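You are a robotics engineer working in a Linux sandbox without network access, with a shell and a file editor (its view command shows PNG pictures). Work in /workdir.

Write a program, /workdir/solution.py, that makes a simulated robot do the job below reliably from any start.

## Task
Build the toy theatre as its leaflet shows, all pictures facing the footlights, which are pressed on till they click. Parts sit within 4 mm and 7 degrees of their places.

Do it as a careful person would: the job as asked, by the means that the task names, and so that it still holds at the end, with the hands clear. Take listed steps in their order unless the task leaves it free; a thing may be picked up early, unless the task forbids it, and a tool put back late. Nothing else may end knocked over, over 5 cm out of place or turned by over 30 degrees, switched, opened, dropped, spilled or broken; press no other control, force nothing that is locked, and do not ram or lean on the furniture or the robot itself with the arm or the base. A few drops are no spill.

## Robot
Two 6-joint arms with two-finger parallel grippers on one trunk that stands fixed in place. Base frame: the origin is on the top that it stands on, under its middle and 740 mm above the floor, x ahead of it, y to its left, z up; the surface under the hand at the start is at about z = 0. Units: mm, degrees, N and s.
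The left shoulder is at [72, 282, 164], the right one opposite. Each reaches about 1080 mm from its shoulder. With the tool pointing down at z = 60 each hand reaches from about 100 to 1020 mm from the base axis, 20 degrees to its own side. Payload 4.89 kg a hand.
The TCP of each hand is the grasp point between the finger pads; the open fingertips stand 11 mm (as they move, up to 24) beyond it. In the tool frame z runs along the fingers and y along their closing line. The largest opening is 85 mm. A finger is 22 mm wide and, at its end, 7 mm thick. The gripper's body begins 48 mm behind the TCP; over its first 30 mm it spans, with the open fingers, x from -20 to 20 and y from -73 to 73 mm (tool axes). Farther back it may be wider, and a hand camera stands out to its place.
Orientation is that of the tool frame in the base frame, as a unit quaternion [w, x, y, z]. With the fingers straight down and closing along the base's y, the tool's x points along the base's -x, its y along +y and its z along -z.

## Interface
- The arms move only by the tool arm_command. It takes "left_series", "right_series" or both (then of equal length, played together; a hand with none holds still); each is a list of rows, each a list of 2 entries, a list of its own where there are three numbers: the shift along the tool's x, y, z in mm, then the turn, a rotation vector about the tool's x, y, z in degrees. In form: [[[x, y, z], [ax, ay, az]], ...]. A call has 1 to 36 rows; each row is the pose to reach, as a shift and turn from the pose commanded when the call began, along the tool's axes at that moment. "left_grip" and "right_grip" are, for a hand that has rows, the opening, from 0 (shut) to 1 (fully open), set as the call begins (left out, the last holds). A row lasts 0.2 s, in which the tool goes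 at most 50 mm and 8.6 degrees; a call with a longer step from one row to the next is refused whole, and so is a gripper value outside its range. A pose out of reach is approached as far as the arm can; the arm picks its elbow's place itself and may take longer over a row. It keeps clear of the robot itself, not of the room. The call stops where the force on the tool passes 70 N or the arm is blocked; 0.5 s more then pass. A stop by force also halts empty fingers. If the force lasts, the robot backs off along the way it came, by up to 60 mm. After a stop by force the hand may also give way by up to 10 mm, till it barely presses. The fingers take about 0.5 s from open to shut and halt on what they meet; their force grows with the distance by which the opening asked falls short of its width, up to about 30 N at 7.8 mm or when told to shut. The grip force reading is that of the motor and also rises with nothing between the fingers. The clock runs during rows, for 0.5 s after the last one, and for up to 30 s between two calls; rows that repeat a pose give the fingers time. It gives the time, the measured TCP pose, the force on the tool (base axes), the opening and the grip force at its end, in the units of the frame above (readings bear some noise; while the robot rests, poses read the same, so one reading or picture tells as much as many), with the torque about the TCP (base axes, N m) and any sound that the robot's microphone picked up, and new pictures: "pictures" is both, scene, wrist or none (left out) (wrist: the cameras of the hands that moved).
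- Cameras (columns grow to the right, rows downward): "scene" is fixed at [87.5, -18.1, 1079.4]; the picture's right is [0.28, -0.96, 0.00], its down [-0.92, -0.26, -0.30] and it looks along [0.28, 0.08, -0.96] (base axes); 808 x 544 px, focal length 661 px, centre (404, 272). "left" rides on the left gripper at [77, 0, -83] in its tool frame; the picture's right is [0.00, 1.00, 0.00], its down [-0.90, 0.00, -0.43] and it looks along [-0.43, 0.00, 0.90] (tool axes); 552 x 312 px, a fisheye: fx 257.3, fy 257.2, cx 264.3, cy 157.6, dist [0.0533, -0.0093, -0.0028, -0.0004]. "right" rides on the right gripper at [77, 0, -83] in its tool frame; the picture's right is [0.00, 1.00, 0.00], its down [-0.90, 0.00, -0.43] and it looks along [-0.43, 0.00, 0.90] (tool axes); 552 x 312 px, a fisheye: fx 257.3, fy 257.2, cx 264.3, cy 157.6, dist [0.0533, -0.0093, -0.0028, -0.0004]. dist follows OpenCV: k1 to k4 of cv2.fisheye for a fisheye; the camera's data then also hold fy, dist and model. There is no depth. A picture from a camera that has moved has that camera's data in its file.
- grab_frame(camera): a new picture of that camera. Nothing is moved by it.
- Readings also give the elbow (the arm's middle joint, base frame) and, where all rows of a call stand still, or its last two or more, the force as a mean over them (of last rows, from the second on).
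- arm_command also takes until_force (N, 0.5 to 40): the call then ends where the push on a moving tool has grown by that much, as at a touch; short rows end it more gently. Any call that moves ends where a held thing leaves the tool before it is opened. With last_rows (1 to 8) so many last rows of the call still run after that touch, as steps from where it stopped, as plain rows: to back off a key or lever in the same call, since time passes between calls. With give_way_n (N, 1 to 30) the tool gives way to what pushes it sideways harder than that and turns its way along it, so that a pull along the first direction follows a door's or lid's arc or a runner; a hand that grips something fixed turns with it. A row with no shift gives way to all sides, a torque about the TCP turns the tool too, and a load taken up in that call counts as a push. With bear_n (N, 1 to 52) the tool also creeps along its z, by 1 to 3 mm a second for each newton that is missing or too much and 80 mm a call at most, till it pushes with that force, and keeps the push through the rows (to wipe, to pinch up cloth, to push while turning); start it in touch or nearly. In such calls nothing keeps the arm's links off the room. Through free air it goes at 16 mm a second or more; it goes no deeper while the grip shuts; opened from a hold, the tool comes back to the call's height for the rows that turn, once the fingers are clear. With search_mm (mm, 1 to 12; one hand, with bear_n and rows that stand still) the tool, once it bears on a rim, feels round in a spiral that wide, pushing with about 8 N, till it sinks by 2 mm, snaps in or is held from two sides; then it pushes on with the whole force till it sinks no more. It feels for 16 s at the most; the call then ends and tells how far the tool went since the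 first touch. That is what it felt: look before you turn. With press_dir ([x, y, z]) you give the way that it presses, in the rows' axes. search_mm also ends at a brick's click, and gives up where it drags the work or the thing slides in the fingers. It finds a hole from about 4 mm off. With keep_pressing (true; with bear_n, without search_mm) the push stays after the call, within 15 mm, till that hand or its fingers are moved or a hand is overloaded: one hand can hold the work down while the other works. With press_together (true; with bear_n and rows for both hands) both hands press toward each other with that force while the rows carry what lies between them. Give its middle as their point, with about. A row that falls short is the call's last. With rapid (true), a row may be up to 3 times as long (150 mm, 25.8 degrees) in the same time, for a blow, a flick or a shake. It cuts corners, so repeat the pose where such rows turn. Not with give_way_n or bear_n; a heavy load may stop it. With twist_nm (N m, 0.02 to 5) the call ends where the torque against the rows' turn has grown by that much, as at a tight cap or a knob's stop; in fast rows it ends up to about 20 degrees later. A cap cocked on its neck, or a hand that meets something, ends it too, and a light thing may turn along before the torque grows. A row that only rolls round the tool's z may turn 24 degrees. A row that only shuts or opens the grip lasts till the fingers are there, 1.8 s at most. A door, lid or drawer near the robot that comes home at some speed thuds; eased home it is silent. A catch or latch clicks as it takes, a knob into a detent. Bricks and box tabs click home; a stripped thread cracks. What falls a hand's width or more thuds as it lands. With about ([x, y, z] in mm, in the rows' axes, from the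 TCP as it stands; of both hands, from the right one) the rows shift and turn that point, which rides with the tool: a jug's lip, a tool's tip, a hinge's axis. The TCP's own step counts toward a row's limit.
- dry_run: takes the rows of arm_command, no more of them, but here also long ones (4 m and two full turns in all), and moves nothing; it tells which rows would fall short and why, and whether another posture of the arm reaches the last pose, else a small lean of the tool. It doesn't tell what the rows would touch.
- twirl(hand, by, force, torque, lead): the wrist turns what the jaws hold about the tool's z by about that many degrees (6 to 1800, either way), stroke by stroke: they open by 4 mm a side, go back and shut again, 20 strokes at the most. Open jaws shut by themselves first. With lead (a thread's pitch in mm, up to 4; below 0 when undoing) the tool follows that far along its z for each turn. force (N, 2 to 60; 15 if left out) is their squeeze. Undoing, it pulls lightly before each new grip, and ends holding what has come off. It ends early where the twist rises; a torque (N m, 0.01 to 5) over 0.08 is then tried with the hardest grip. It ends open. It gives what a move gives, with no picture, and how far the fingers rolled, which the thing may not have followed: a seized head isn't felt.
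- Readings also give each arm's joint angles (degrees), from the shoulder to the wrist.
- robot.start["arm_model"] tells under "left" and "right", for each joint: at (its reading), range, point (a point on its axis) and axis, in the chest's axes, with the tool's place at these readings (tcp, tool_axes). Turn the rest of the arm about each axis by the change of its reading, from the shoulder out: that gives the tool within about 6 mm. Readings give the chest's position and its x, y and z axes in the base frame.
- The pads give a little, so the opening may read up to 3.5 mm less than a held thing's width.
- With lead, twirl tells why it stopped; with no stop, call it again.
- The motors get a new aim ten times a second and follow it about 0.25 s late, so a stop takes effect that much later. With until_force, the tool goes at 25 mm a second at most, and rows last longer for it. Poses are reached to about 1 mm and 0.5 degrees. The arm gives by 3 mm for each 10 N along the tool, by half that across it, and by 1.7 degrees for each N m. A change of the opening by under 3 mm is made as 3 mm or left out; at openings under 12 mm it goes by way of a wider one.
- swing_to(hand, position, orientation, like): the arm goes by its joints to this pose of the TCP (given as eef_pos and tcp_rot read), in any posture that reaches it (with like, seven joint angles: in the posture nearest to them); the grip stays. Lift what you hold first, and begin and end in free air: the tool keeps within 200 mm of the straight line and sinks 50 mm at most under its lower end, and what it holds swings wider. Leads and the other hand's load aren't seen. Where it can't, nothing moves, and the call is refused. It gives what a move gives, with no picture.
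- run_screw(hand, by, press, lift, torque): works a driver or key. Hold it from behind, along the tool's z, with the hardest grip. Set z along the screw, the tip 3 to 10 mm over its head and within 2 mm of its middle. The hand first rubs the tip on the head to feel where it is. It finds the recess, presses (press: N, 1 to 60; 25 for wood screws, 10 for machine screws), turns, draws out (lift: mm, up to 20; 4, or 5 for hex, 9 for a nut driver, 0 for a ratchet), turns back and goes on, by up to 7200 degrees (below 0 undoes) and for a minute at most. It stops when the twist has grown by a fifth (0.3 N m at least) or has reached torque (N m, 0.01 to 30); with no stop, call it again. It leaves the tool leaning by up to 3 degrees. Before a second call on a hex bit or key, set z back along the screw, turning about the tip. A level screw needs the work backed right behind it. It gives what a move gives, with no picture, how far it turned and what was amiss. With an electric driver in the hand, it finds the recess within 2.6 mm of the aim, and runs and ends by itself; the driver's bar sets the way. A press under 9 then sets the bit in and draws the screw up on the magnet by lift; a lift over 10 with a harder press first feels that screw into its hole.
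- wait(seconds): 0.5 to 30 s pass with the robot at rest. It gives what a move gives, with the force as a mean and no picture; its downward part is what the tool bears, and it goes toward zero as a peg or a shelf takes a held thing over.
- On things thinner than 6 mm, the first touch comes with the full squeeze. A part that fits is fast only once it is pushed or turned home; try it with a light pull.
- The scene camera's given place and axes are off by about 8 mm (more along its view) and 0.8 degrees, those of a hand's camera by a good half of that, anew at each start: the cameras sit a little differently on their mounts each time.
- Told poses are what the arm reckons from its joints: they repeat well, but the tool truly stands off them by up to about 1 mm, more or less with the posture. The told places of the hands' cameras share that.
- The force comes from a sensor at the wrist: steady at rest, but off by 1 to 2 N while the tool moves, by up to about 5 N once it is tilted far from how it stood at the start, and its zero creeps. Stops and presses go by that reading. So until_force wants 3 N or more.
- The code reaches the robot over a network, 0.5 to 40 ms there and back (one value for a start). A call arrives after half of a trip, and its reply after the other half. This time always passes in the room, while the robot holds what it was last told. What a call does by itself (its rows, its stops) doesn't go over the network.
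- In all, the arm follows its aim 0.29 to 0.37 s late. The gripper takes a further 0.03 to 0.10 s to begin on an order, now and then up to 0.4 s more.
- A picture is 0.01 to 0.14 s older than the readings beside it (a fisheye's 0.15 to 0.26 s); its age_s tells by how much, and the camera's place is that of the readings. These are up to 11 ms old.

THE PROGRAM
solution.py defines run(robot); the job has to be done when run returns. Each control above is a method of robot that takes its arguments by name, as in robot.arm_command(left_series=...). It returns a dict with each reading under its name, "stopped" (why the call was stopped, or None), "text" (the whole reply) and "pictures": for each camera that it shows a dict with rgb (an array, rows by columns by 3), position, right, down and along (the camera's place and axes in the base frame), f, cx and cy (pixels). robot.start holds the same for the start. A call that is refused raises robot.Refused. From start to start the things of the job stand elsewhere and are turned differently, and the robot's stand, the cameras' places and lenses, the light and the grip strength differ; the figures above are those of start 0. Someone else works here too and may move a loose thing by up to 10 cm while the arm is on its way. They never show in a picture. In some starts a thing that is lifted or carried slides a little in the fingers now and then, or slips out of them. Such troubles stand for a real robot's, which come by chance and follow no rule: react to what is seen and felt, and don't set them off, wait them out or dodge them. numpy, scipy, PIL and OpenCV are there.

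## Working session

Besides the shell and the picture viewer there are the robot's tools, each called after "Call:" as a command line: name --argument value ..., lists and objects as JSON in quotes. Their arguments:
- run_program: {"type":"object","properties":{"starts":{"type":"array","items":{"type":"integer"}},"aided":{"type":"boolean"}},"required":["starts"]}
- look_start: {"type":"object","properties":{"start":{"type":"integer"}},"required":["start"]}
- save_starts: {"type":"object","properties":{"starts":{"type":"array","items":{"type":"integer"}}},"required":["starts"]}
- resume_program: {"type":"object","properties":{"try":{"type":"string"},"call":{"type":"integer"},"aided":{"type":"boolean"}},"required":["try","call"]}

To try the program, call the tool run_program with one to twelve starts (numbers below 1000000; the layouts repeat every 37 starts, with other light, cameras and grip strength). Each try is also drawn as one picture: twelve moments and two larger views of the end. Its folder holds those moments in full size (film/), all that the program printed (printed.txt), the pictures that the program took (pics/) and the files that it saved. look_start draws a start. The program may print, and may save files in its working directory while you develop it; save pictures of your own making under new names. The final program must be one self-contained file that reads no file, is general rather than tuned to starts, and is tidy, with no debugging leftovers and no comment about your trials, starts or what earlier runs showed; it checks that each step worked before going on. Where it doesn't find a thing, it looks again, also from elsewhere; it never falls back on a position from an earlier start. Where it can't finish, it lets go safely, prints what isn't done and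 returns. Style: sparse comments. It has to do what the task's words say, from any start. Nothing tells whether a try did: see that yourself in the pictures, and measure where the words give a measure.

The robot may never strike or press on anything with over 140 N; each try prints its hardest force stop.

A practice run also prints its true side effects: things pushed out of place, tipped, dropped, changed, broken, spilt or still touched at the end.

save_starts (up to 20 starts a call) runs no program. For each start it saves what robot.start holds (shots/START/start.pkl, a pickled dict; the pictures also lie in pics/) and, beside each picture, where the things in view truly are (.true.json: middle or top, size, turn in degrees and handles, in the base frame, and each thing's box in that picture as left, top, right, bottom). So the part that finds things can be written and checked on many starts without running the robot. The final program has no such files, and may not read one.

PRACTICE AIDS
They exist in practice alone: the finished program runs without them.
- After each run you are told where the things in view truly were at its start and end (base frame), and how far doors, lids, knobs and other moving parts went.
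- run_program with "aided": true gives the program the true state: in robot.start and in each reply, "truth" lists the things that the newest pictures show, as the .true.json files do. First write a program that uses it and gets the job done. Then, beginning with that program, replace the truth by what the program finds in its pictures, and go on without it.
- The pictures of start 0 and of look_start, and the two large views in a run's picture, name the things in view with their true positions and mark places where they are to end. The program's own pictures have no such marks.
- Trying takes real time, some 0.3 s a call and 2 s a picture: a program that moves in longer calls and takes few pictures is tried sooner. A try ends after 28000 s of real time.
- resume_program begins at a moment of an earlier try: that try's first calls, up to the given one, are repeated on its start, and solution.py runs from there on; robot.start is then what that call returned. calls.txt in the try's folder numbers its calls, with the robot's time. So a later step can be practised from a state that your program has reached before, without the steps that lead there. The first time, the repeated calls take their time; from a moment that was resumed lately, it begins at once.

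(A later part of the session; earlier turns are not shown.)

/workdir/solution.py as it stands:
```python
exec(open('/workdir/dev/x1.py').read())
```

View /workdir/tmp/a.png

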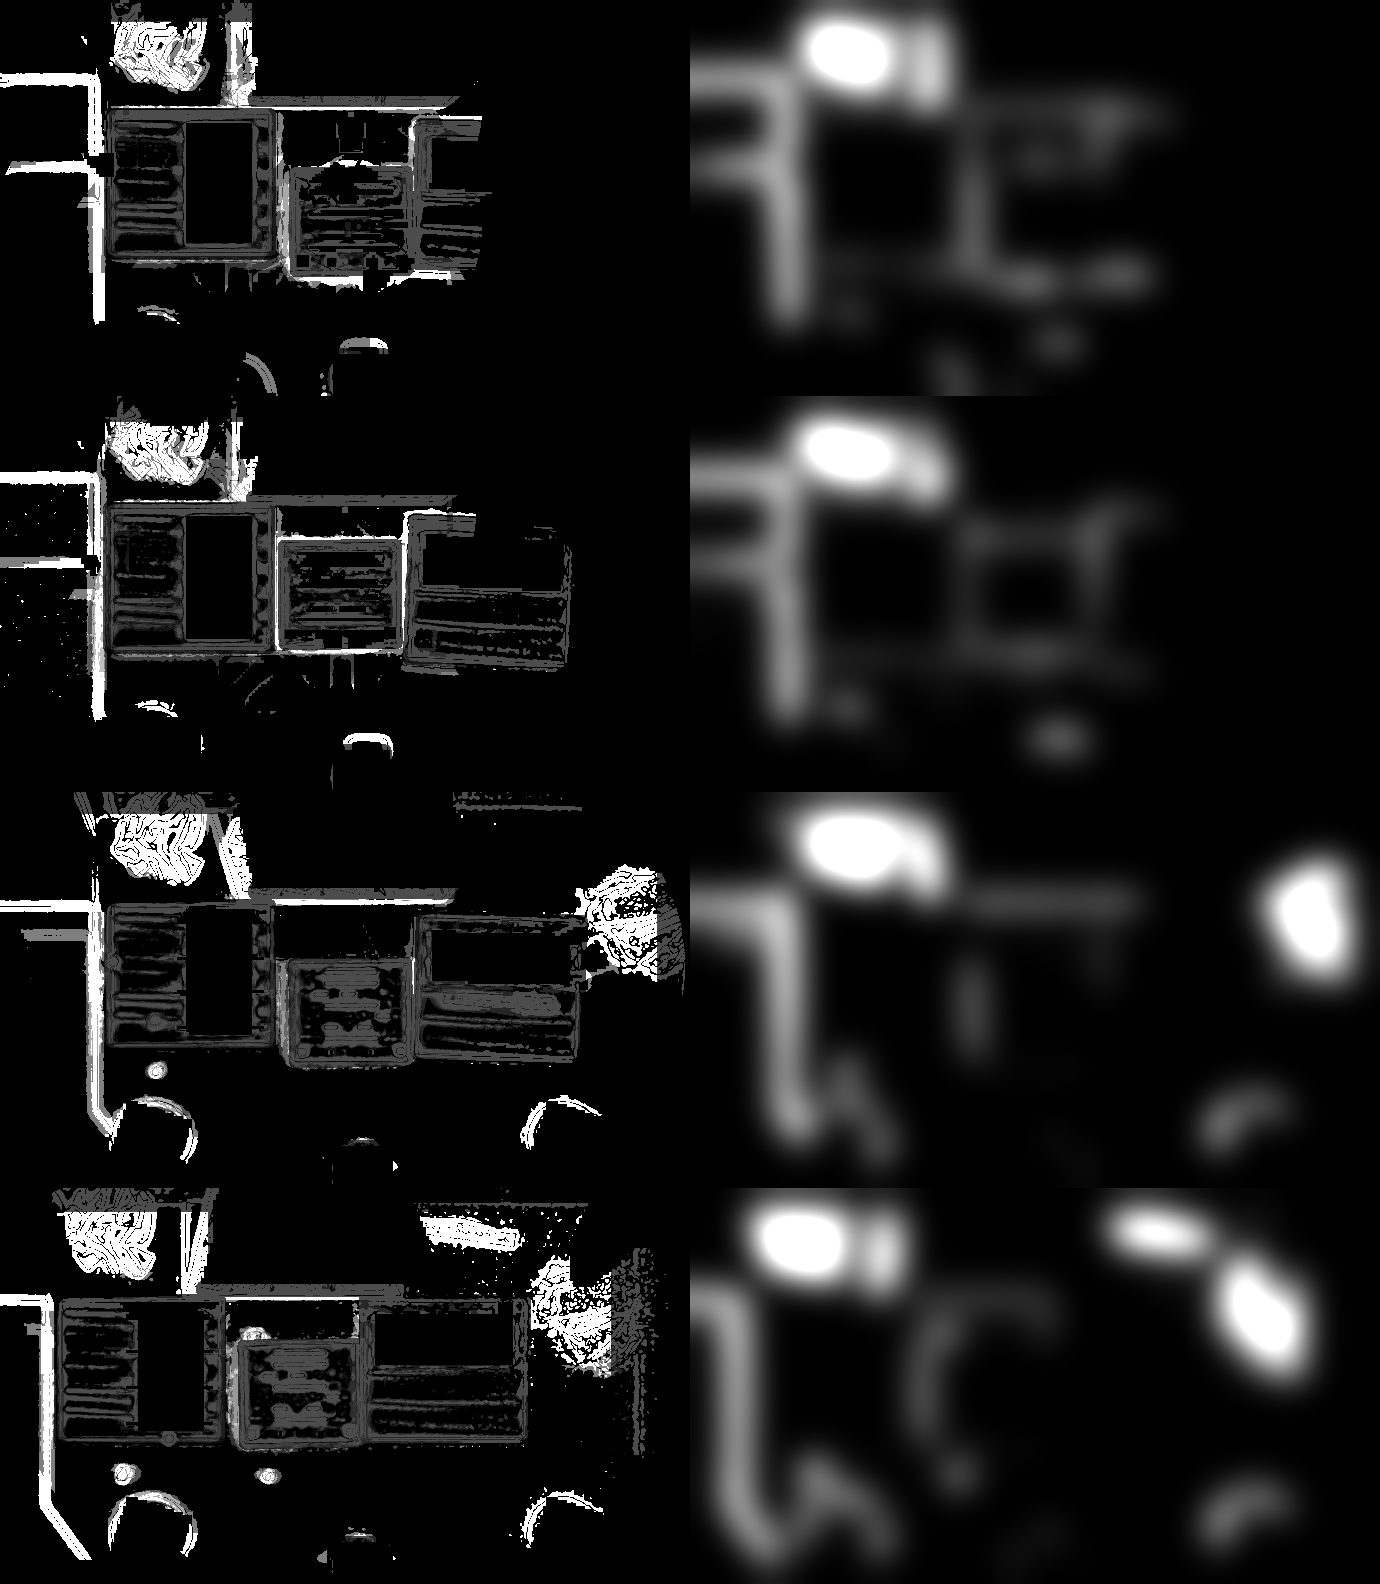

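```bash
cd /workdir && wc -l src/*.py && cat dev/build.sh && cat src/a_geom.py src/b_arm.py
```

```text
  145 src/a_geom.py
  197 src/b_arm.py
  136 src/c_fit.py
  103 src/d_kit.py
  187 src/e_room.py
   48 src/f_see.py
  193 src/g_find.py
  341 src/h_desk.py
   67 src/i_grasp.py
  329 src/k_job.py
 1746 total
#!/bin/bash
# dev/build.sh final|dev
cd /workdir
if [ "$1" = final ]; then cat src/[a-y]_*.py > solution.py; python -m py_compile solution.py && wc -l solution.py
else echo "exec(open('/workdir/dev/trace.py').read())" > solution.py; fi
import copy
import functools
import itertools
import math

import cv2
import numpy as np
from scipy import ndimage
from scipy.optimize import least_squares
from scipy.spatial.transform import Rotation

# ---------------------------------------------------------------- geometry
# Poses are 4x4 matrices, lengths mm, angles degrees.

X, Y, Z = np.eye(3)


def pose(R=None, p=(0, 0, 0)):
    T = np.eye(4)
    if R is not None:
        T[:3, :3] = R
    T[:3, 3] = p
    return T


def shift(x, y=None, z=None):
    return pose(None, x if y is None else (x, y, z))


def turn(axis, angle):
    x, y, z = axis
    K = np.array([[0, -z, y], [z, 0, -x], [-y, x, 0]], float)
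    a = math.radians(angle)
    return pose(np.eye(3) + math.sin(a) * K + (1 - math.cos(a)) * K @ K)


def twist(v):
    """Pose from three shifts and a rotation vector."""
    a = math.sqrt(v[3] ** 2 + v[4] ** 2 + v[5] ** 2)
    T = turn(np.asarray(v[3:6]) / a, a) if a > 1e-12 else np.eye(4)
    T[:3, 3] = v[:3]
    return T


def untwist(T):
    return np.r_[T[:3, 3], Rotation.from_matrix(T[:3, :3]).as_rotvec(degrees=True)]


def flat(x, y, yaw, z=0.0):
    return shift(x, y, z) @ turn(Z, yaw)


def inv(T):
    return pose(T[:3, :3].T, -T[:3, :3].T @ T[:3, 3])


def apply(T, P):
    return np.asarray(P, float) @ T[:3, :3].T + T[:3, 3]


def yaw_of(T):
    return math.degrees(math.atan2(T[1, 0], T[0, 0]))


def wrap(a):
    return (a + 180) % 360 - 180


def norm(v):
    return float(np.linalg.norm(v))


def unit(v):
    return np.asarray(v, float) / (np.linalg.norm(v, axis=-1, keepdims=True) + 1e-12)


def angle(u, v):
    return math.degrees(math.acos(np.clip(unit(u) @ unit(v), -1, 1)))


DOWN = turn(Y, 180)


def down(p, yaw=0.0, lean=0.0):
    """Tool pose with the fingers down; a positive lean lifts the camera's side."""
    return shift(p) @ turn(Z, yaw) @ DOWN @ turn(Y, lean)


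class View:
    """One picture with its camera; the camera's corrections `mount` and `cast` are shared by all its pictures."""

    def __init__(self, picture, mount, cast, blockers=()):
        self.rgb = np.asarray(picture["rgb"], np.float32)
        self.h, self.w = self.rgb.shape[:2]
        U, _, Vt = np.linalg.svd(np.column_stack([picture[k] for k in ("right", "down", "along")]))
        self.told = pose(U @ Vt, picture["position"])
        self.f = np.array([picture["f"], picture.get("fy", picture["f"])], float)
        self.c = np.array([picture["cx"], picture["cy"]], float) - 0.5
        self.dist = np.array(picture["dist"], float) if picture.get("model") == "fisheye" else None
        self.mount, self.cast, self.blockers = mount, cast, list(blockers)

    @property
    def T(self):
        return self.told @ twist(self.mount)

    def bend(self, th):
        k, t2 = self.dist, th * th
        return th * (1 + t2 * (k[0] + t2 * (k[1] + t2 * (k[2] + t2 * k[3]))))

    def project(self, P, T=None):
        T = self.T if T is None else T
        Q = (np.asarray(P, float) - T[:3, 3]) @ T[:3, :3]
        if self.dist is None:
            return Q[..., :2] / np.maximum(Q[..., 2:], 1e-3) * self.f + self.c
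        r = np.hypot(Q[..., 0], Q[..., 1]) + 1e-9
        th = np.minimum(np.arctan2(r, Q[..., 2]), 1.5)
        return Q[..., :2] * (self.bend(th) / r)[..., None] * self.f + self.c

    def rays(self, uv):
        m = (np.asarray(uv, float) - self.c) / self.f
        r = np.linalg.norm(m, axis=-1) + 1e-9
        if self.dist is None:
            th = np.arctan(r)
        else:
            grid = np.linspace(0, 1.5, 600)
            th = np.interp(r, self.bend(grid), grid)
        d = np.concatenate([m * (np.sin(th) / r)[..., None], np.cos(th)[..., None]], -1)
        return d @ self.T[:3, :3].T

    def on_level(self, uv, z):
        d, o = self.rays(uv), self.T[:3, 3]
        return o + d * ((z - o[2]) / np.minimum(d[..., 2], -1e-3))[..., None]

    def sample(self, uv, image=None):
        uv = np.asarray(uv, np.float32)
        grid = uv if uv.ndim == 3 else uv.reshape(1, -1, 2)
        image = self.rgb if image is None else image
        out = cv2.remap(image, np.ascontiguousarray(grid), None, cv2.INTER_LINEAR, borderMode=cv2.BORDER_REPLICATE)
        return out.reshape(uv.shape[:-1] + image.shape[2:])

    def colours(self, P=None):
        """Redness and blueness against the desk's colour, and the log of the blue light; at these points, or all over."""
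        image = cv2.GaussianBlur(self.rgb, (0, 0), 0.6)
        light = np.log((image if P is None else self.sample(self.project(P), image)) + 3)
        return light[..., 0] - light[..., 1] - self.cast[0], light[..., 2] - light[..., 1] - self.cast[1], light[..., 2]


# ---------------------------------------------------------------- arms

MIRROR = np.diag([1.0, -1.0, 1.0, 1.0])
SHOULDER_Z, UPPER, FORE, ASIDE, WRIST, TOOL = 164.0, 425.0, 392.0, 134.0, 100.0, 242.0
RADII = np.array([66.0, 62, 52, 58, 42, 44, 44, 42])
PLAY = np.array([0.6, 0.6, 0.7, 0.35, 0.35, 0.35])


class Blocked(Exception):
    """A step cannot go on as planned."""


class Lost(Blocked):
    """The held part has left the fingers."""

    def __init__(self, hand):
        super().__init__(f"it has slipped out of the {hand.name} hand")
        self.where = hand.T[:3, 3]


class Hand:
    """One arm: its readings, its kinematics and its basic moves."""

    def __init__(self, rig, name):
        self.rig, self.name = rig, name
        model = rig.last["arm_model"][name]
        self.flip = MIRROR if name == "left" else np.eye(4)
        self.base = np.array([*model["point"][0][:2], 0.0])
        self.limits = np.delete(np.array(model["range"], float), 2, 0) + [3, -3]
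        self.mount, self.cast = np.zeros(6), np.array([-0.03, -0.04])
        self.aim = self.T
        self.unloaded = np.zeros(3)
        self.load, self.held = [], np.eye(4)

    def reading(self, key):
        return self.rig.last[f"{self.name}_{key}"]

    @property
    def T(self):
        w, x, y, z = self.reading("tcp_rot")
        return pose(Rotation.from_quat([x, y, z, w]).as_matrix(), self.reading("eef_pos"))

    @property
    def q(self):
        return np.delete(np.array(self.reading("joint angles"), float), 2)

    @property
    def width(self):
        return float(self.reading("width"))

    @property
    def force(self):
        return np.array(self.rig.last.get(f"{self.name}_mean force", self.reading("wrist_force")), float)

    def frames(self, q):
        """Tool pose and the capsules (ends, radius) of the links."""
        a, b, c, d, e, f = np.radians(q)
        u, v = np.array([math.cos(a), math.sin(a), 0]), np.array([-math.sin(a), math.cos(a), 0])
        foot = apply(self.flip, self.base)
        top = foot + SHOULDER_Z * Z
        elbow = top + UPPER * (math.sin(b) * u + math.cos(b) * Z)
        wrist = elbow + FORE * (math.sin(b + c) * u + math.cos(b + c) * Z)
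        phi = b + c - d
        w, n = math.cos(phi) * u - math.sin(phi) * Z, -math.sin(phi) * u - math.cos(phi) * Z
        z = n * math.sin(e) + v * math.cos(e)
        x = -w * math.cos(f) + np.cross(z, -w) * math.sin(f)
        knuckle = wrist + ASIDE * v
        centre = knuckle + WRIST * w
        T = pose(np.column_stack([x, np.cross(z, x), z]), centre + TOOL * z)
        ends = np.array([[foot, top + 20 * Z], [top + 38 * v, top + 158 * v], [top + 138 * v, elbow + 138 * v],
                         [elbow + 27 * v, elbow + 147 * v], [elbow + 7 * v, wrist + 7 * v],
                         [wrist - 13 * v, wrist + 127 * v], [knuckle - 20 * w, centre], [centre - 20 * z, centre + 100 * z]])
        return self.flip @ T @ self.flip, apply(self.flip, ends)

    def fk(self, q):
        return self.frames(q)[0]

    def ik(self, T):
        """Joint angles with the elbow up and the wrist ahead of the forearm, or None."""
        T = self.flip @ T @ self.flip
        x, z = T[:3, 0], T[:3, 2]
        W = T[:3, 3] - TOOL * z - apply(self.flip, self.base) - SHOULDER_Z * Z
        r = math.hypot(W[0], W[1])
        if r < ASIDE + 8:
            return None
        a = math.atan2(W[1], W[0]) - math.asin(ASIDE / r)
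        u, v = np.array([math.cos(a), math.sin(a), 0]), np.array([-math.sin(a), math.cos(a), 0])
        e = math.acos(np.clip(z @ v, -1, 1))
        phi = math.atan2(-z @ u, -z[2])
        w = math.cos(phi) * u - math.sin(phi) * Z
        s, h = (W - WRIST * w) @ u, (W - WRIST * w)[2]
        k = (s * s + h * h - UPPER ** 2 - FORE ** 2) / (2 * UPPER * FORE)
        if not -1 < k < 0.985 or math.sin(e) < 0.25:
            return None
        c = math.acos(k)
        b = math.atan2(s, h) - math.atan2(FORE * math.sin(c), UPPER + FORE * k)
        q = np.degrees([a, b, c, b + c - phi, e, math.atan2(x @ np.cross(z, -w), -x @ w)])
        return q if np.all((q > self.limits[:, 0]) & (q < self.limits[:, 1])) else None

    def aside(self, T, up, out, ahead=0.0, wide=0.0):
        """The pose raised, moved away from the shoulder, moved ahead, and moved to this arm's side."""
        return shift(out * unit((T[:3, 3] - self.base) * (1, 1, 0)) + (ahead, wide * np.sign(self.base[1]), up)) @ T

    def play(self, poses, grip=None, look=False, rest=0, **options):
        """Go through the poses, one row each; `grip` is an opening in mm. Returns why it stopped, if it did."""
        poses = list(poses) + [poses[-1]] * (rest + 2 * look)
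        if grip is not None:
            options[f"{self.name}_grip"] = float(np.clip(grip / 85, 0, 1))
        stopped = None
        while poses and not stopped:
            start, rows = self.aim, []
            for T in poses[:36]:
                step = untwist(inv(start) @ T)
                if rows and norm(step[3:]) > 165:
                    break
                rows.append([step[:3].round(3).tolist(), step[3:].round(3).tolist()])
            way, poses = [start] + poses[:len(rows)], poses[len(rows):]
            if look and not poses:
                options["pictures"] = "wrist"
            stopped = self.rig.call("arm_command", **{f"{self.name}_series": rows}, **options)["stopped"]
            self.track(way, stopped, "bear_n" in options)
            if self.load and (self.width < 1.2 or "left the tool" in (stopped or "")):
                self.load = []
                raise Lost(self)
        return stopped

    def track(self, way, stopped, crept):
        """Keep count of the commanded pose, from which the next rows are reckoned."""
        T = self.T
        self.aim = way[-1]
        if stopped and "row's line" in stopped:
            self.aim = min((B for A, C in zip(way, way[1:]) for B in between(A, C, 0.2)),
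                           key=lambda B: norm(B[:3, 3] - T[:3, 3]))
        off = untwist(inv(self.aim) @ T)
        if crept or (stopped and "row's line" not in stopped) or norm(off[:3]) > 6:
            self.aim = T
        elif norm(self.force - self.unloaded) < 2.5:
            slack = np.clip(off, -PLAY, PLAY)
            self.aim = self.aim @ twist(off - 0.85 * slack)

    def line(self, goal, step=40.0, **options):
        return self.play(between(self.aim, goal, step), **options)

    def reach(self, goal, step=20.0, **options):
        """A straight move in free air, made good if it ends off the goal."""
        for _ in range(3):
            stopped = self.line(goal, step, **options)
            if stopped or np.all(np.abs(untwist(inv(goal) @ self.T)) < 1.2 * PLAY):
                break
        return stopped

    def grip(self, width):
        self.play([self.aim], grip=width, rest=3)

    def view(self):
        picture = self.rig.last.get("pictures", {}).get(self.name)
        if picture is None:
            picture = self.rig.call("grab_frame", camera=self.name)["pictures"][self.name]
        return View(picture, self.mount, self.cast, self.bulk(False) + self.rig.other(self).bulk())

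    def bulk(self, camera=True):
        """The arm and its load as boxes that block a view."""
        out = moved(self.T, gripper_boxes(self.width, camera) + self.load)
        for (a, b), r in zip(self.frames(self.q)[1], RADII):
            z = unit(b - a)
            x = unit(np.cross(z, (0.3, 0.9, 0.1)))
            out.append((pose(np.column_stack([x, np.cross(z, x), z]), (a + b) / 2), np.array([r, r, norm(b - a) / 2 + 10])))
        return out


def between(A, B, step=40.0):
    """Poses on the straight way from A to B, without A."""
    d = untwist(inv(A) @ B)
    n = max(1, math.ceil(max(norm(d[:3]) / step, norm(d[3:]) / min(7.5, step))))
    return [A @ twist(d * i / n) for i in range(1, n + 1)]


class Rig:
    """The robot with its latest readings."""

    def __init__(self, robot):
        self.robot, self.last, self.snaps = robot, dict(robot.start), 0
        self.left, self.right = Hand(self, "left"), Hand(self, "right")

    def call(self, name, **arguments):
        reply = getattr(self.robot, name)(**arguments)
        if name == "grab_frame":
            self.last["pictures"] = {**self.last.get("pictures", {}), **reply["pictures"]}
        elif name != "dry_run":
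            self.last = {"arm_model": self.last["arm_model"], **reply}
            self.snaps += any("heard" in line and ("snap" in line or "click" in line) for line in reply["text"].splitlines())
        return reply

    def other(self, hand):
        return self.right if hand is self.left else self.left
```

```bash
cd /workdir && cat src/c_fit.py src/d_kit.py src/e_room.py
```

```text
# ---------------------------------------------------------------- boxes and edges

def box(lo, hi, T=None):
    """A box as its middle's pose and its half sizes."""
    lo, hi = np.array(lo, float), np.array(hi, float)
    middle = shift((lo + hi) / 2)
    return (middle if T is None else T @ middle), np.abs(hi - lo) / 2


def moved(T, boxes):
    return [(T @ B, half) for B, half in boxes]


def hidden(origin, P, boxes, grow=0.0):
    """Which points have one of the boxes between them and the origin."""
    out = np.zeros(len(P), bool)
    for B, half in boxes:
        o = (origin - B[:3, 3]) @ B[:3, :3]
        d = (P - origin) @ B[:3, :3]
        d[np.abs(d) < 1e-9] = 1e-9
        a, b = (-half - grow - o) / d, (half + grow - o) / d
        near, far = np.minimum(a, b).max(1), np.maximum(a, b).min(1)
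        out |= (near < far) & (near > 0) & (near < 1)
    return out


def distance(P, boxes):
    """Signed distance of each point from the nearest box."""
    out = np.full(len(P), 1e4)
    for B, half in boxes:
        d = np.abs((P - B[:3, 3]) @ B[:3, :3]) - half
        out = np.minimum(out, np.linalg.norm(np.maximum(d, 0), axis=1) + np.minimum(d.max(1), 0))
    return out


def tip_z(width):
    """How far the fingertips stand beyond the TCP."""
    return math.sqrt(57.5 ** 2 - (width / 2 - 5.7) ** 2) - 33.0


def gripper_boxes(width, camera=True):
    t, w = tip_z(width), width / 2
    out = [box((-38, -38, -142), (38, 38, -78)), box((-20, -62, -90), (20, 62, -55))]
    for s in (1, -1):
        out += [box((-11, s * w, t - 38), (11, s * (w + 7.5), t)),
                box((-9, s * w, t - 38), (9, s * (w + 12), t - 8)),
                box((-20, s * (w + 1), t - 62), (20, s * (w + 15), t - 38)),
                box((-14, s * (w + 1), t - 62), (14, s * (w + 32), t - 42)),
                box((-20, s * 4, -70), (20, s * (w + 28), t - 56))]
    if camera:
        out.append(box((30, -24, -122), (104, 24, -68)))
    return out


def edges(corners, spacing=2.5, closed=True, margin=1.2, sign=0):
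    """Rows of point, tangent and sign along a polygon; sign 1 says that the right-hand side is the darker."""
    corners = np.asarray(corners, float)
    rows = []
    for a, b in zip(corners, np.roll(corners, -1, 0) if closed else corners[1:]):
        length = norm(b - a)
        if length > 2 * margin:
            n = max(1, round((length - 2 * margin) / spacing))
            s = margin + (np.arange(n) + 0.5) * (length - 2 * margin) / n
            rows += [np.r_[a + k * (b - a) / length, (b - a) / length, sign] for k in s]
    return np.array(rows)


def carried(T, rows):
    return np.column_stack([apply(T, rows[:, :3]), rows[:, 3:6] @ T[:3, :3].T, rows[:, 6]])


def rectangle(x, y, dx, dy, z):
    return [(x - dx, y - dy, z), (x + dx, y - dy, z), (x + dx, y + dy, z), (x - dx, y + dy, z)]


def in_picture(view, uv, border=3):
    return ((uv[:, 0] > border) & (uv[:, 0] < view.w - 1 - border) & (uv[:, 1] > border) & (uv[:, 1] < view.h - 1 - border)
            & (np.linalg.norm((uv - view.c) / view.f, axis=1) < 1.0))


def seen(view, P, blockers=(), grow=1.5):
    """Which points the picture shows."""
    origin = view.T[:3, 3]
    return in_picture(view, view.project(P)) & ~hidden(origin, P, view.blockers, 2.5) & ~hidden(origin, P, blockers, grow)


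def trace(view, camera, T, rows, reach):
    """The picture's edge nearest to each model edge: its pixel, its normal and its strength."""
    P = apply(T, rows[:, :3])
    uv = view.project(P, camera)
    along = unit(view.project(P + 0.5 * rows[:, 3:6] @ T[:3, :3].T, camera) - uv)
    normal = np.column_stack([-along[:, 1], along[:, 0]])
    s = np.arange(-reach - 1.5, reach + 1.51, 0.5)
    grid = uv[:, None] + s[None, :, None] * normal[:, None]
    profile = sum(view.sample(grid + k * along[:, None]) for k in (-1.0, 0.0, 1.0)) / 3
    change = profile[:, 3:] - profile[:, :-3]
    s = (s[3:] + s[:-3]) / 2
    level = profile.mean((1, 2))[:, None] + 25
    signed = -change.mean(2) * rows[:, 6:7] * math.sqrt(3)
    power = np.where(rows[:, 6:7] == 0, np.linalg.norm(change, axis=2), signed) / level
    mid = power[:, 1:-1]
    peak = (mid >= power[:, :-2]) & (mid >= power[:, 2:]) & (mid > 0)
    score = np.where(peak, np.minimum(mid, 0.6) * np.exp(-0.5 * (s[1:-1] / (0.7 * reach)) ** 2), -1)
    k, i = score.argmax(1) + 1, np.arange(len(uv))
    a, b, c = power[i, k - 1], power[i, k], power[i, k + 1]
    offset = s[k] + 0.5 * np.clip(0.5 * (a - c) / np.minimum(a - 2 * b + c, -1e-9), -1, 1)
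    return uv + offset[:, None] * normal, normal, np.where(score.max(1) > 0, b, 0.0)


def fit_edges(scene, sigma, reaches=(8, 4, 2.5, 2), x=None):
    """Fit the parameters of scene(x) -> [(view, camera pose, thing's pose, edge rows)].

    Returns them with the share of edge points that the pictures confirm."""
    sigma = np.asarray(sigma, float)
    x = np.zeros(len(sigma)) if x is None else np.array(x, float)
    share = 0.0
    for reach in reaches:
        found = [trace(*item, reach) if len(item[3]) else None for item in scene(x)]
        if all(f is None for f in found):
            break
        strength = np.concatenate([f[2] for f in found if f is not None])
        weight = np.clip((strength - 0.04) / 0.15, 0, 1)

        def misses(x):
            return np.concatenate([((view.project(apply(T, rows[:, :3]), camera) - f[0]) * f[1]).sum(1)
                                   for (view, camera, T, rows), f in zip(scene(x), found) if f is not None])

        for _ in range(3):
            r = misses(x)
            J = np.column_stack([(misses(x + d) - r) / 0.01 for d in 0.01 * np.eye(len(x))])
            w = weight / (1 + (r / (0.2 * reach)) ** 2) ** 1.5 / 0.6 ** 2
            x = x - np.linalg.solve(J.T @ (J * w[:, None]) + np.diag(sigma ** -2), J.T @ (w * r) + x / sigma ** 2)
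        share = float(np.mean((np.abs(misses(x)) < 1.0) & (strength > 0.07)))
    return x, share


# ---------------------------------------------------------------- the kit
# Each thing's own axes: x to the back, y to the left, z up; pictures face -x. A part's origin is under its foot.

DECK, BOARD, BLOCK, TAB, SEAT = 20.0, 9.0, 23.0, 14.0, 7.0
STUDS = [(-80, 40), (-80, -40)]
SOCKETS = [(-78, 98), (-78, -98)]
STUD, PILLAR_TOP, PEG_TOP, BEAM = 7.0, 118.0, 136.0, 8.0


class Flat:
    """A panel or figure: its outline (y, z) above the tab, its slots, and the height at which the fingertips take it."""

    def __init__(self, name, rack, stored, slot, tab, grasp, outline):
        self.name, self.rack, self.stored, self.slot, self.tab, self.grasp = name, rack, stored, slot, tab, grasp
        self.outline = np.array(outline, float)
        lo, hi = self.outline.min(0), self.outline.max(0)
        self.height = hi[1]
        self.boxes = [box((-1.5, lo[0], TAB), (1.5, hi[0], hi[1])), box((-1.5, -tab, 0), (1.5, tab, TAB))]

    def rows(self, view, T):
        """Edges of the face that is turned to the camera."""
        x = math.copysign(1.5, apply(inv(T), view.T[:3, 3])[0])
        tab = [(self.tab, TAB), (self.tab, 0), (-self.tab, 0), (-self.tab, TAB)]
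        return np.vstack([edges([(x, y, z) for y, z in self.outline], 2.0),
                          edges([(x, y, z) for y, z in tab], 2.0, closed=False)])


def skyline(heights):
    return [(-84, TAB), (84, TAB)] + list(zip(np.linspace(84, -84, len(heights)), heights))


FLATS = {part.name: part for part in [
    Flat("waves", "panels", (-105, -60), (-52, 0), 50, 16.5, skyline([30, 36] * 5 + [30])),
    Flat("houses", "panels", (-35, -60), (14, 0), 50, 22, skyline([50, 62, 50, 64, 50, 62, 50, 64, 50, 62, 50])),
    Flat("hills", "panels", (35, -60), (58, 0), 50, 42, skyline([78, 86, 88, 80, 74, 76, 86, 90, 84])),
    Flat("sky", "panels", (105, -60), (80, 0), 50, 78, skyline([106, 111.3, 115, 117.3, 118, 117.3, 115, 111.3, 106])),
    Flat("whale", "figures", (25, 80), (-30, -26), 11, 18,
         [(-16, 14), (22, 14), (27, 30), (24, 44), (14, 50), (0, 48), (-12, 42), (-13, 54), (-26, 56)]),
    Flat("boat", "figures", (25, -20), (-30, 40), 11, 25, [(-14, 14), (14, 14), (25, 38), (0, 70), (-25, 38)]),
    Flat("lighthouse", "figures", (95, 40), (-8, -64), 11, 54, [(-15, 14), (15, 14), (8, 88), (0, 98), (-8, 88)]),
    Flat("clock tower", "figures", (95, 110), (36, 5), 11, 62, [(-12, 14), (12, 14), (12, 84), (0, 102), (-12, 84)]),
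    Flat("fir tree", "figures", (95, -30), (36, 60), 11, 58,
         [(-12, 14), (12, 14), (4, 26), (4, 49), (18, 49), (0, 100), (-18, 49), (-4, 49), (-4, 26)])]}


def rings(profile, count=28):
    a = np.linspace(0, 2 * np.pi, count, endpoint=False)
    return np.array([(r * c, r * s, z) for r, z in profile for c, s in zip(np.cos(a), np.sin(a))])


def corners(lo, hi):
    return np.array(list(itertools.product(*zip(lo, hi))), float)


class Solid:
    """A part made of convex pieces, known by its outline and its marks; the pads bear on it at the heights `waist`."""

    def __init__(self, name, pieces, waist=(), marks=()):
        self.name, self.pieces, self.waist, self.marks = name, pieces, waist, list(marks)
        self.boxes = [box(piece.min(0), piece.max(0)) for piece in pieces]
        self.points = np.vstack(pieces)
        self.height = self.points[:, 2].max()

    def hulls(self, view, T):
        shown = [view.project(apply(T, piece)).astype(np.float32) for piece in self.pieces]
        order = [cv2.convexHull(uv, returnPoints=False).ravel() for uv in shown]
        return [(piece[k], uv[k]) for piece, uv, k in zip(self.pieces, shown, order)]

    def rows(self, view, T):
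        hulls, out = self.hulls(view, T), list(self.marks)
        for i, (P, _) in enumerate(hulls):
            rows = edges(P, 1.5, margin=0.1)
            for j, (_, other) in enumerate(hulls):
                if j != i and len(rows):
                    rows = rows[[cv2.pointPolygonTest(other, (float(u), float(v)), True) < -0.7
                                 for u, v in view.project(apply(T, rows[:, :3]))]]
            out.append(rows.reshape(-1, 7))
        return np.vstack(out)


FOOTLIGHT = Solid("footlight", [rings([(8, 0), (8, 9), (6.9, 13.6), (3.7, 17)])], (2.5, 4.5, 6.5, 8.5))
FINIAL = Solid("finial", [rings([(7.9, 0), (7.9, 12), (5.8, 15)]), rings([(5.8, 15), (8.4, 21.3), (6.5, 26), (1, 31)])], (6, 10, 21, 21))
PILLAR = Solid("pillar", [corners((-6, -6, 0), (6, 6, TAB)), corners((-8.7, -8.7, TAB), (8.7, 8.7, PILLAR_TOP)),
                          rings([(3.8, PILLAR_TOP), (3.8, PEG_TOP - 3), (2.5, PEG_TOP)], 16)])
STORED = {**{name: (part, part.rack, part.stored) for name, part in FLATS.items()},
          "pillar 1": (PILLAR, "figures", (25, -115)), "pillar 2": (PILLAR, "figures", (95, -115))}
CREST = [(78.5, BEAM), (78.5, 21), (41, 35), (0, 42), (-41, 35), (-78.5, 21), (-78.5, BEAM)]
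HEADER = Solid("header", [corners((-11, -110, 0), (11, 110, BEAM)),
                          np.array([(x, y, z) for x in (-2, 2) for y, z in CREST], float)],
               marks=[edges(rings([(4.5, BEAM)], 16) + y * Y, 1.5, margin=0.1) for _, y in SOCKETS])
PARTS = {**{name: part for name, (part, _, _) in STORED.items()}, "header": HEADER}

HOLES = ([(*part.slot, 1.8, part.tab + 0.5) for part in FLATS.values()] + [(*p, 6.3, 6.3) for p in SOCKETS])
STAGE_ROWS = np.vstack([edges(rectangle(*hole, DECK), 3.0, sign=-1) for hole in HOLES]
                       + [edges(rectangle(0, 0, 98, 112, DECK), 4.0)])
STAGE_BOXES = [box((-98, -112, 0), (98, 112, DECK))] + [box((x - 3, y - 3, DECK), (x + 3, y + 3, DECK + 8)) for x, y in STUDS]
RACK_HOLES = {name: edges(rectangle(*place, *((6.3, 6.3) if part is PILLAR else (1.8, part.tab + 0.5)), BLOCK), 2.0, sign=-1)
              for name, (part, _, place) in STORED.items()}
BLOCKS = {"panels": (0, -60, 119, 64), "figures": (60, 0, 49, 137)}
RACK_BOXES = {name: [box((-140, -160, 0), (140, 160, BOARD)), box((x - dx, y - dy, BOARD), (x + dx, y + dy, BLOCK))]
              for name, (x, y, dx, dy) in BLOCKS.items()}


# ---------------------------------------------------------------- keeping clear

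POST = [box((-52, -52, 0), (52, 52, 45)), box((-70, -32, 0), (42, 32, 130)), box((-90, -28, 0), (18, 28, 1100))]
OUTS = ((0, 0, 0), (60, 0, 0), (0, 80, 0), (-90, 0, 0), (0, 0, 70), (-60, 0, 35))
CAMERA = pose(np.column_stack([[0, 1, 0], [-0.9026, 0, -0.4305], [-0.4305, 0, 0.9026]]), (77, 0, -83))


def skin(boxes, spacing):
    """Points spread over the faces of the boxes."""
    out = [np.zeros((0, 3))]
    for B, half in boxes:
        P = np.stack(np.meshgrid(*[np.linspace(-h, h, math.ceil(2 * h / spacing) + 1) for h in half]), -1).reshape(-1, 3)
        out.append(apply(B, P[(np.abs(P) > half - 1e-6).any(1)]))
    return np.vstack(out)


def gripper_skin(width, known={}):
    """Points on the fingers and on the rest of the gripper."""
    width = round(width)
    if width not in known:
        boxes = gripper_boxes(width)
        tips = [boxes[i] for i in (2, 3, 7, 8)]
        rest = [b for i, b in enumerate(boxes) if i not in (2, 3, 7, 8)]
        P = skin(rest, 12.0)
        known[width] = skin(tips, 4.0), P[distance(P, rest) > -1]
    return known[width]


def beads(ends):
    """Spheres along the links: middles, radii and link numbers."""
    counts = (4, 4, 12, 4, 12, 5, 4, 4)
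    link = np.repeat(np.arange(8), counts)
    s = np.concatenate([np.linspace(0, 1, n) for n in counts])[:, None]
    return ends[link, 0] * (1 - s) + ends[link, 1] * s, RADII[link], link


def apart(P, r, Q, s):
    return float((np.sqrt(np.maximum((P * P).sum(1)[:, None] + (Q * Q).sum(1) - 2 * P @ Q.T, 0)) - s - np.reshape(r, (-1, 1))).min())


def looking_at(target, azimuth, elevation, reach):
    """Tool pose whose camera has the target in its middle."""
    R = down((0, 0, 0), azimuth, elevation - 64.5)
    C = R @ CAMERA
    return shift(np.asarray(target, float) - C[:3, 2] * reach - C[:3, 3]) @ R


class Room:
    """What stands where, and ways between it."""

    def __init__(self, rig):
        self.rig = rig
        self.things = {"post": POST}
        self.travel = 290.0

    def boxes(self, without=()):
        return [b for name, boxes in self.things.items() if name not in without for b in boxes]

    def gauge(self, hand, width=None, without=(), load=None, other=None):
        """A function of the joint angles: the gaps left by the fingers with their load, and by all else."""
        boxes = self.boxes(without)
        tips, body = gripper_skin(hand.width if width is None else width)
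        tips = np.vstack([tips, skin(hand.load if load is None else load, 4.0)])
        span = np.linalg.norm(np.vstack([tips, body]), axis=1).max() + 40
        middles, sizes = np.array([B[:3, 3] for B, _ in boxes]), np.array([norm(half) for _, half in boxes])
        mate = self.rig.other(hand)
        if other is not False:
            T, ends = mate.frames(mate.q if other is None else other)
            mate_middles, mate_radii, _ = beads(ends)
            mate_boxes = moved(T, gripper_boxes(mate.width) + mate.load)

        def gaps(q):
            T, ends = hand.frames(q)
            near = [b for b, k in zip(boxes, np.linalg.norm(middles - T[:3, 3], axis=1) - sizes < span) if k]
            P, Q = apply(T, tips), apply(T, body)
            C, r, link = beads(ends)
            far, own, Q3 = link >= 3, link <= 2, np.vstack([Q[::3], P[::12]])
            fine = min(distance(P, near).min(), P[:, 2].min())
            coarse = min(distance(Q, near).min() + 6, Q[:, 2].min() + 6, (distance(C[link >= 2], boxes) - r[link >= 2]).min(),
                         (C[far, 2] - r[far]).min(), apart(Q3, 0, C[link <= 4], r[link <= 4]) - 13,
                         apart(C[link >= 5], r[link >= 5], C[own], r[own]) - 13)
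            if other is not False:
                coarse = min(coarse, apart(C, r, mate_middles, mate_radii) - 10, apart(Q3, 0, mate_middles, mate_radii) - 10,
                             (distance(C[far], mate_boxes) - r[far]).min() - 5, distance(Q3, mate_boxes).min() - 5)
            return fine, coarse

        return gaps

    def fits(self, hand, T, gaps, fine=15.0, coarse=15.0):
        q = hand.ik(T)
        return q is not None and all(np.greater_equal(gaps(q), (fine, coarse)))

    def way_out(self, hand, T, lift, gaps):
        """Whether the hand can rise clear, once it has been lifted from this pose."""
        return any(all(self.fits(hand, hand.aside(T, lift + 100 * k, *np.multiply(out, k)), gaps, 0, 2) for k in (0, 0.5, 1)) for out in OUTS)

    def ways(self, hand, goal, width=None, floor=0.0, margin=14.0):
        """Clear ways to the goal as lists of poses, the lowest first; they cross over at the height `floor` or more."""
        ends, gauges = (hand.aim, goal), (self.gauge(hand, max(hand.width, width or 0)), self.gauge(hand, width))
        if not self.fits(hand, goal, gauges[1], -1, 0):
            return
        least = [np.minimum(gaps(hand.q if q is None else q), margin) - 1.5 for gaps, q in zip(gauges, map(hand.ik, ends))]

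        def clear(way, gaps=gauges[0]):
            for T in way[4::5] + [T for i, T in enumerate(way) if i % 5 != 4]:
                need = np.full(2, margin - 1.5)
                for end, low in zip(ends, least):
                    gone = min(norm((T - end)[:2, 3]) - 12, norm((T - end)[:3, 3]) - 50)
                    need = np.minimum(need, low + max(gone, 0) * np.array([0.5, 0.08]))
                if not self.fits(hand, T, gaps, *need):
                    return False
            return True

        @functools.cache
        def leave(end, z, out):
            way = between(ends[end], hand.aside(ends[end], z - ends[end][2, 3], *out), 22)
            return clear(way, gauges[end]) and [ends[end]] + way

        if norm((goal - ends[0])[:2, 3]) > 30:
            floor = max(floor, 45 + skin(hand.load, 500)[:, 2].max() if hand.load else self.travel)
        floor = max(floor, min(T[2, 3] for T in ends))
        levels = [{max(z, floor, T[2, 3]) for z in (0, 100, 130, 160, 200, 240, 290, 340)} for T in ends]
        options = sorted(itertools.product(levels[0], OUTS, levels[1], OUTS),
                         key=lambda o: o[0] + o[2] + abs(o[0] - o[2]) / 2 + 4 * (norm(o[1]) + norm(o[3])))
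        side = math.copysign(1, hand.base[1])
        vias = (lambda T: T, lambda T: hand.aside(T, 60, 120), lambda T: down((380, 230 * side, 300)), lambda T: down((430, 400 * side, 300)))
        for via, option in itertools.product(vias, options):
            out, back = leave(0, *option[:2]), leave(1, *option[2:])
            if out and back:
                a, b = hand.ik(out[-1]), hand.ik(back[-1])
                middle = hand.ik(via(hand.fk((a + b) / 2)))
                if middle is None or not clear([hand.fk(q) for q in (middle, (a + middle) / 2, (middle + b) / 2)]):
                    continue
                across = swing(hand, a, middle) + swing(hand, middle, b)
                if clear(across):
                    yield thinned(ends[0], out[1:] + across + back[-2::-1])

    def allowed(self, hand, way):
        """Whether the robot itself takes this way to its end."""
        picked = [way[i] for i in np.unique(np.linspace(0, len(way) - 1, min(len(way), 36)).round().astype(int))]
        rows, last = [], np.zeros(3)
        for T in picked:
            step = untwist(inv(hand.aim) @ T)
            last = min(step[3:], step[3:] - 360 * unit(step[3:]), key=lambda r: norm(r - last))
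            rows.append([step[:3].round(2).tolist(), last.round(2).tolist()])
        try:
            reply = self.rig.call("dry_run", **{f"{hand.name}_series": rows})
        except self.rig.robot.Refused:
            return True
        return "fall short" not in reply["text"]

    def go(self, hand, goal, then=(), floor=0.0, **options):
        """Move to the goal by a clear way; `then` are poses that must be in reach from there."""
        ways = (way for margin in ((14, 8) if hand.load else (14,)) for way in self.ways(hand, goal, options.get("grip"), floor, margin))
        for way in itertools.islice(ways, 3):
            if self.allowed(hand, way + list(then)):
                stopped = hand.play(way, **options)
                if stopped or norm(hand.T[:3, 3] - goal[:3, 3]) > 8:
                    raise Blocked(f"the {hand.name} hand was stopped on its way: {stopped}")
                hand.unloaded = hand.force
                return True
        return False


def swing(hand, a, b):
    """Poses along an even change of the joint angles, without the first."""
    n = 1
    while True:
        way = [hand.fk(a + (b - a) * i / n) for i in range(n + 1)]
        steps = np.array([untwist(inv(A) @ B) for A, B in zip(way, way[1:])])
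        excess = max(np.linalg.norm(steps[:, :3], axis=1).max() / 22, np.linalg.norm(steps[:, 3:], axis=1).max() / 3.9)
        if excess <= 1:
            return way[1:]
        n = max(n + 1, math.ceil(n * excess))


def thinned(start, way):
    """Drop the poses that lie in line with their neighbours, as far as a row's length allows."""
    out = [start]
    for T, after in zip(way, way[1:]):
        step, part = untwist(inv(out[-1]) @ after), untwist(inv(out[-1]) @ T)
        bend = norm(np.cross(part[:3], unit(step[:3])))
        if norm(step[:3]) > 45 or norm(step[3:]) > 7.9 or bend > 2:
            out.append(T)
    return out[1:] + [way[-1]]
```

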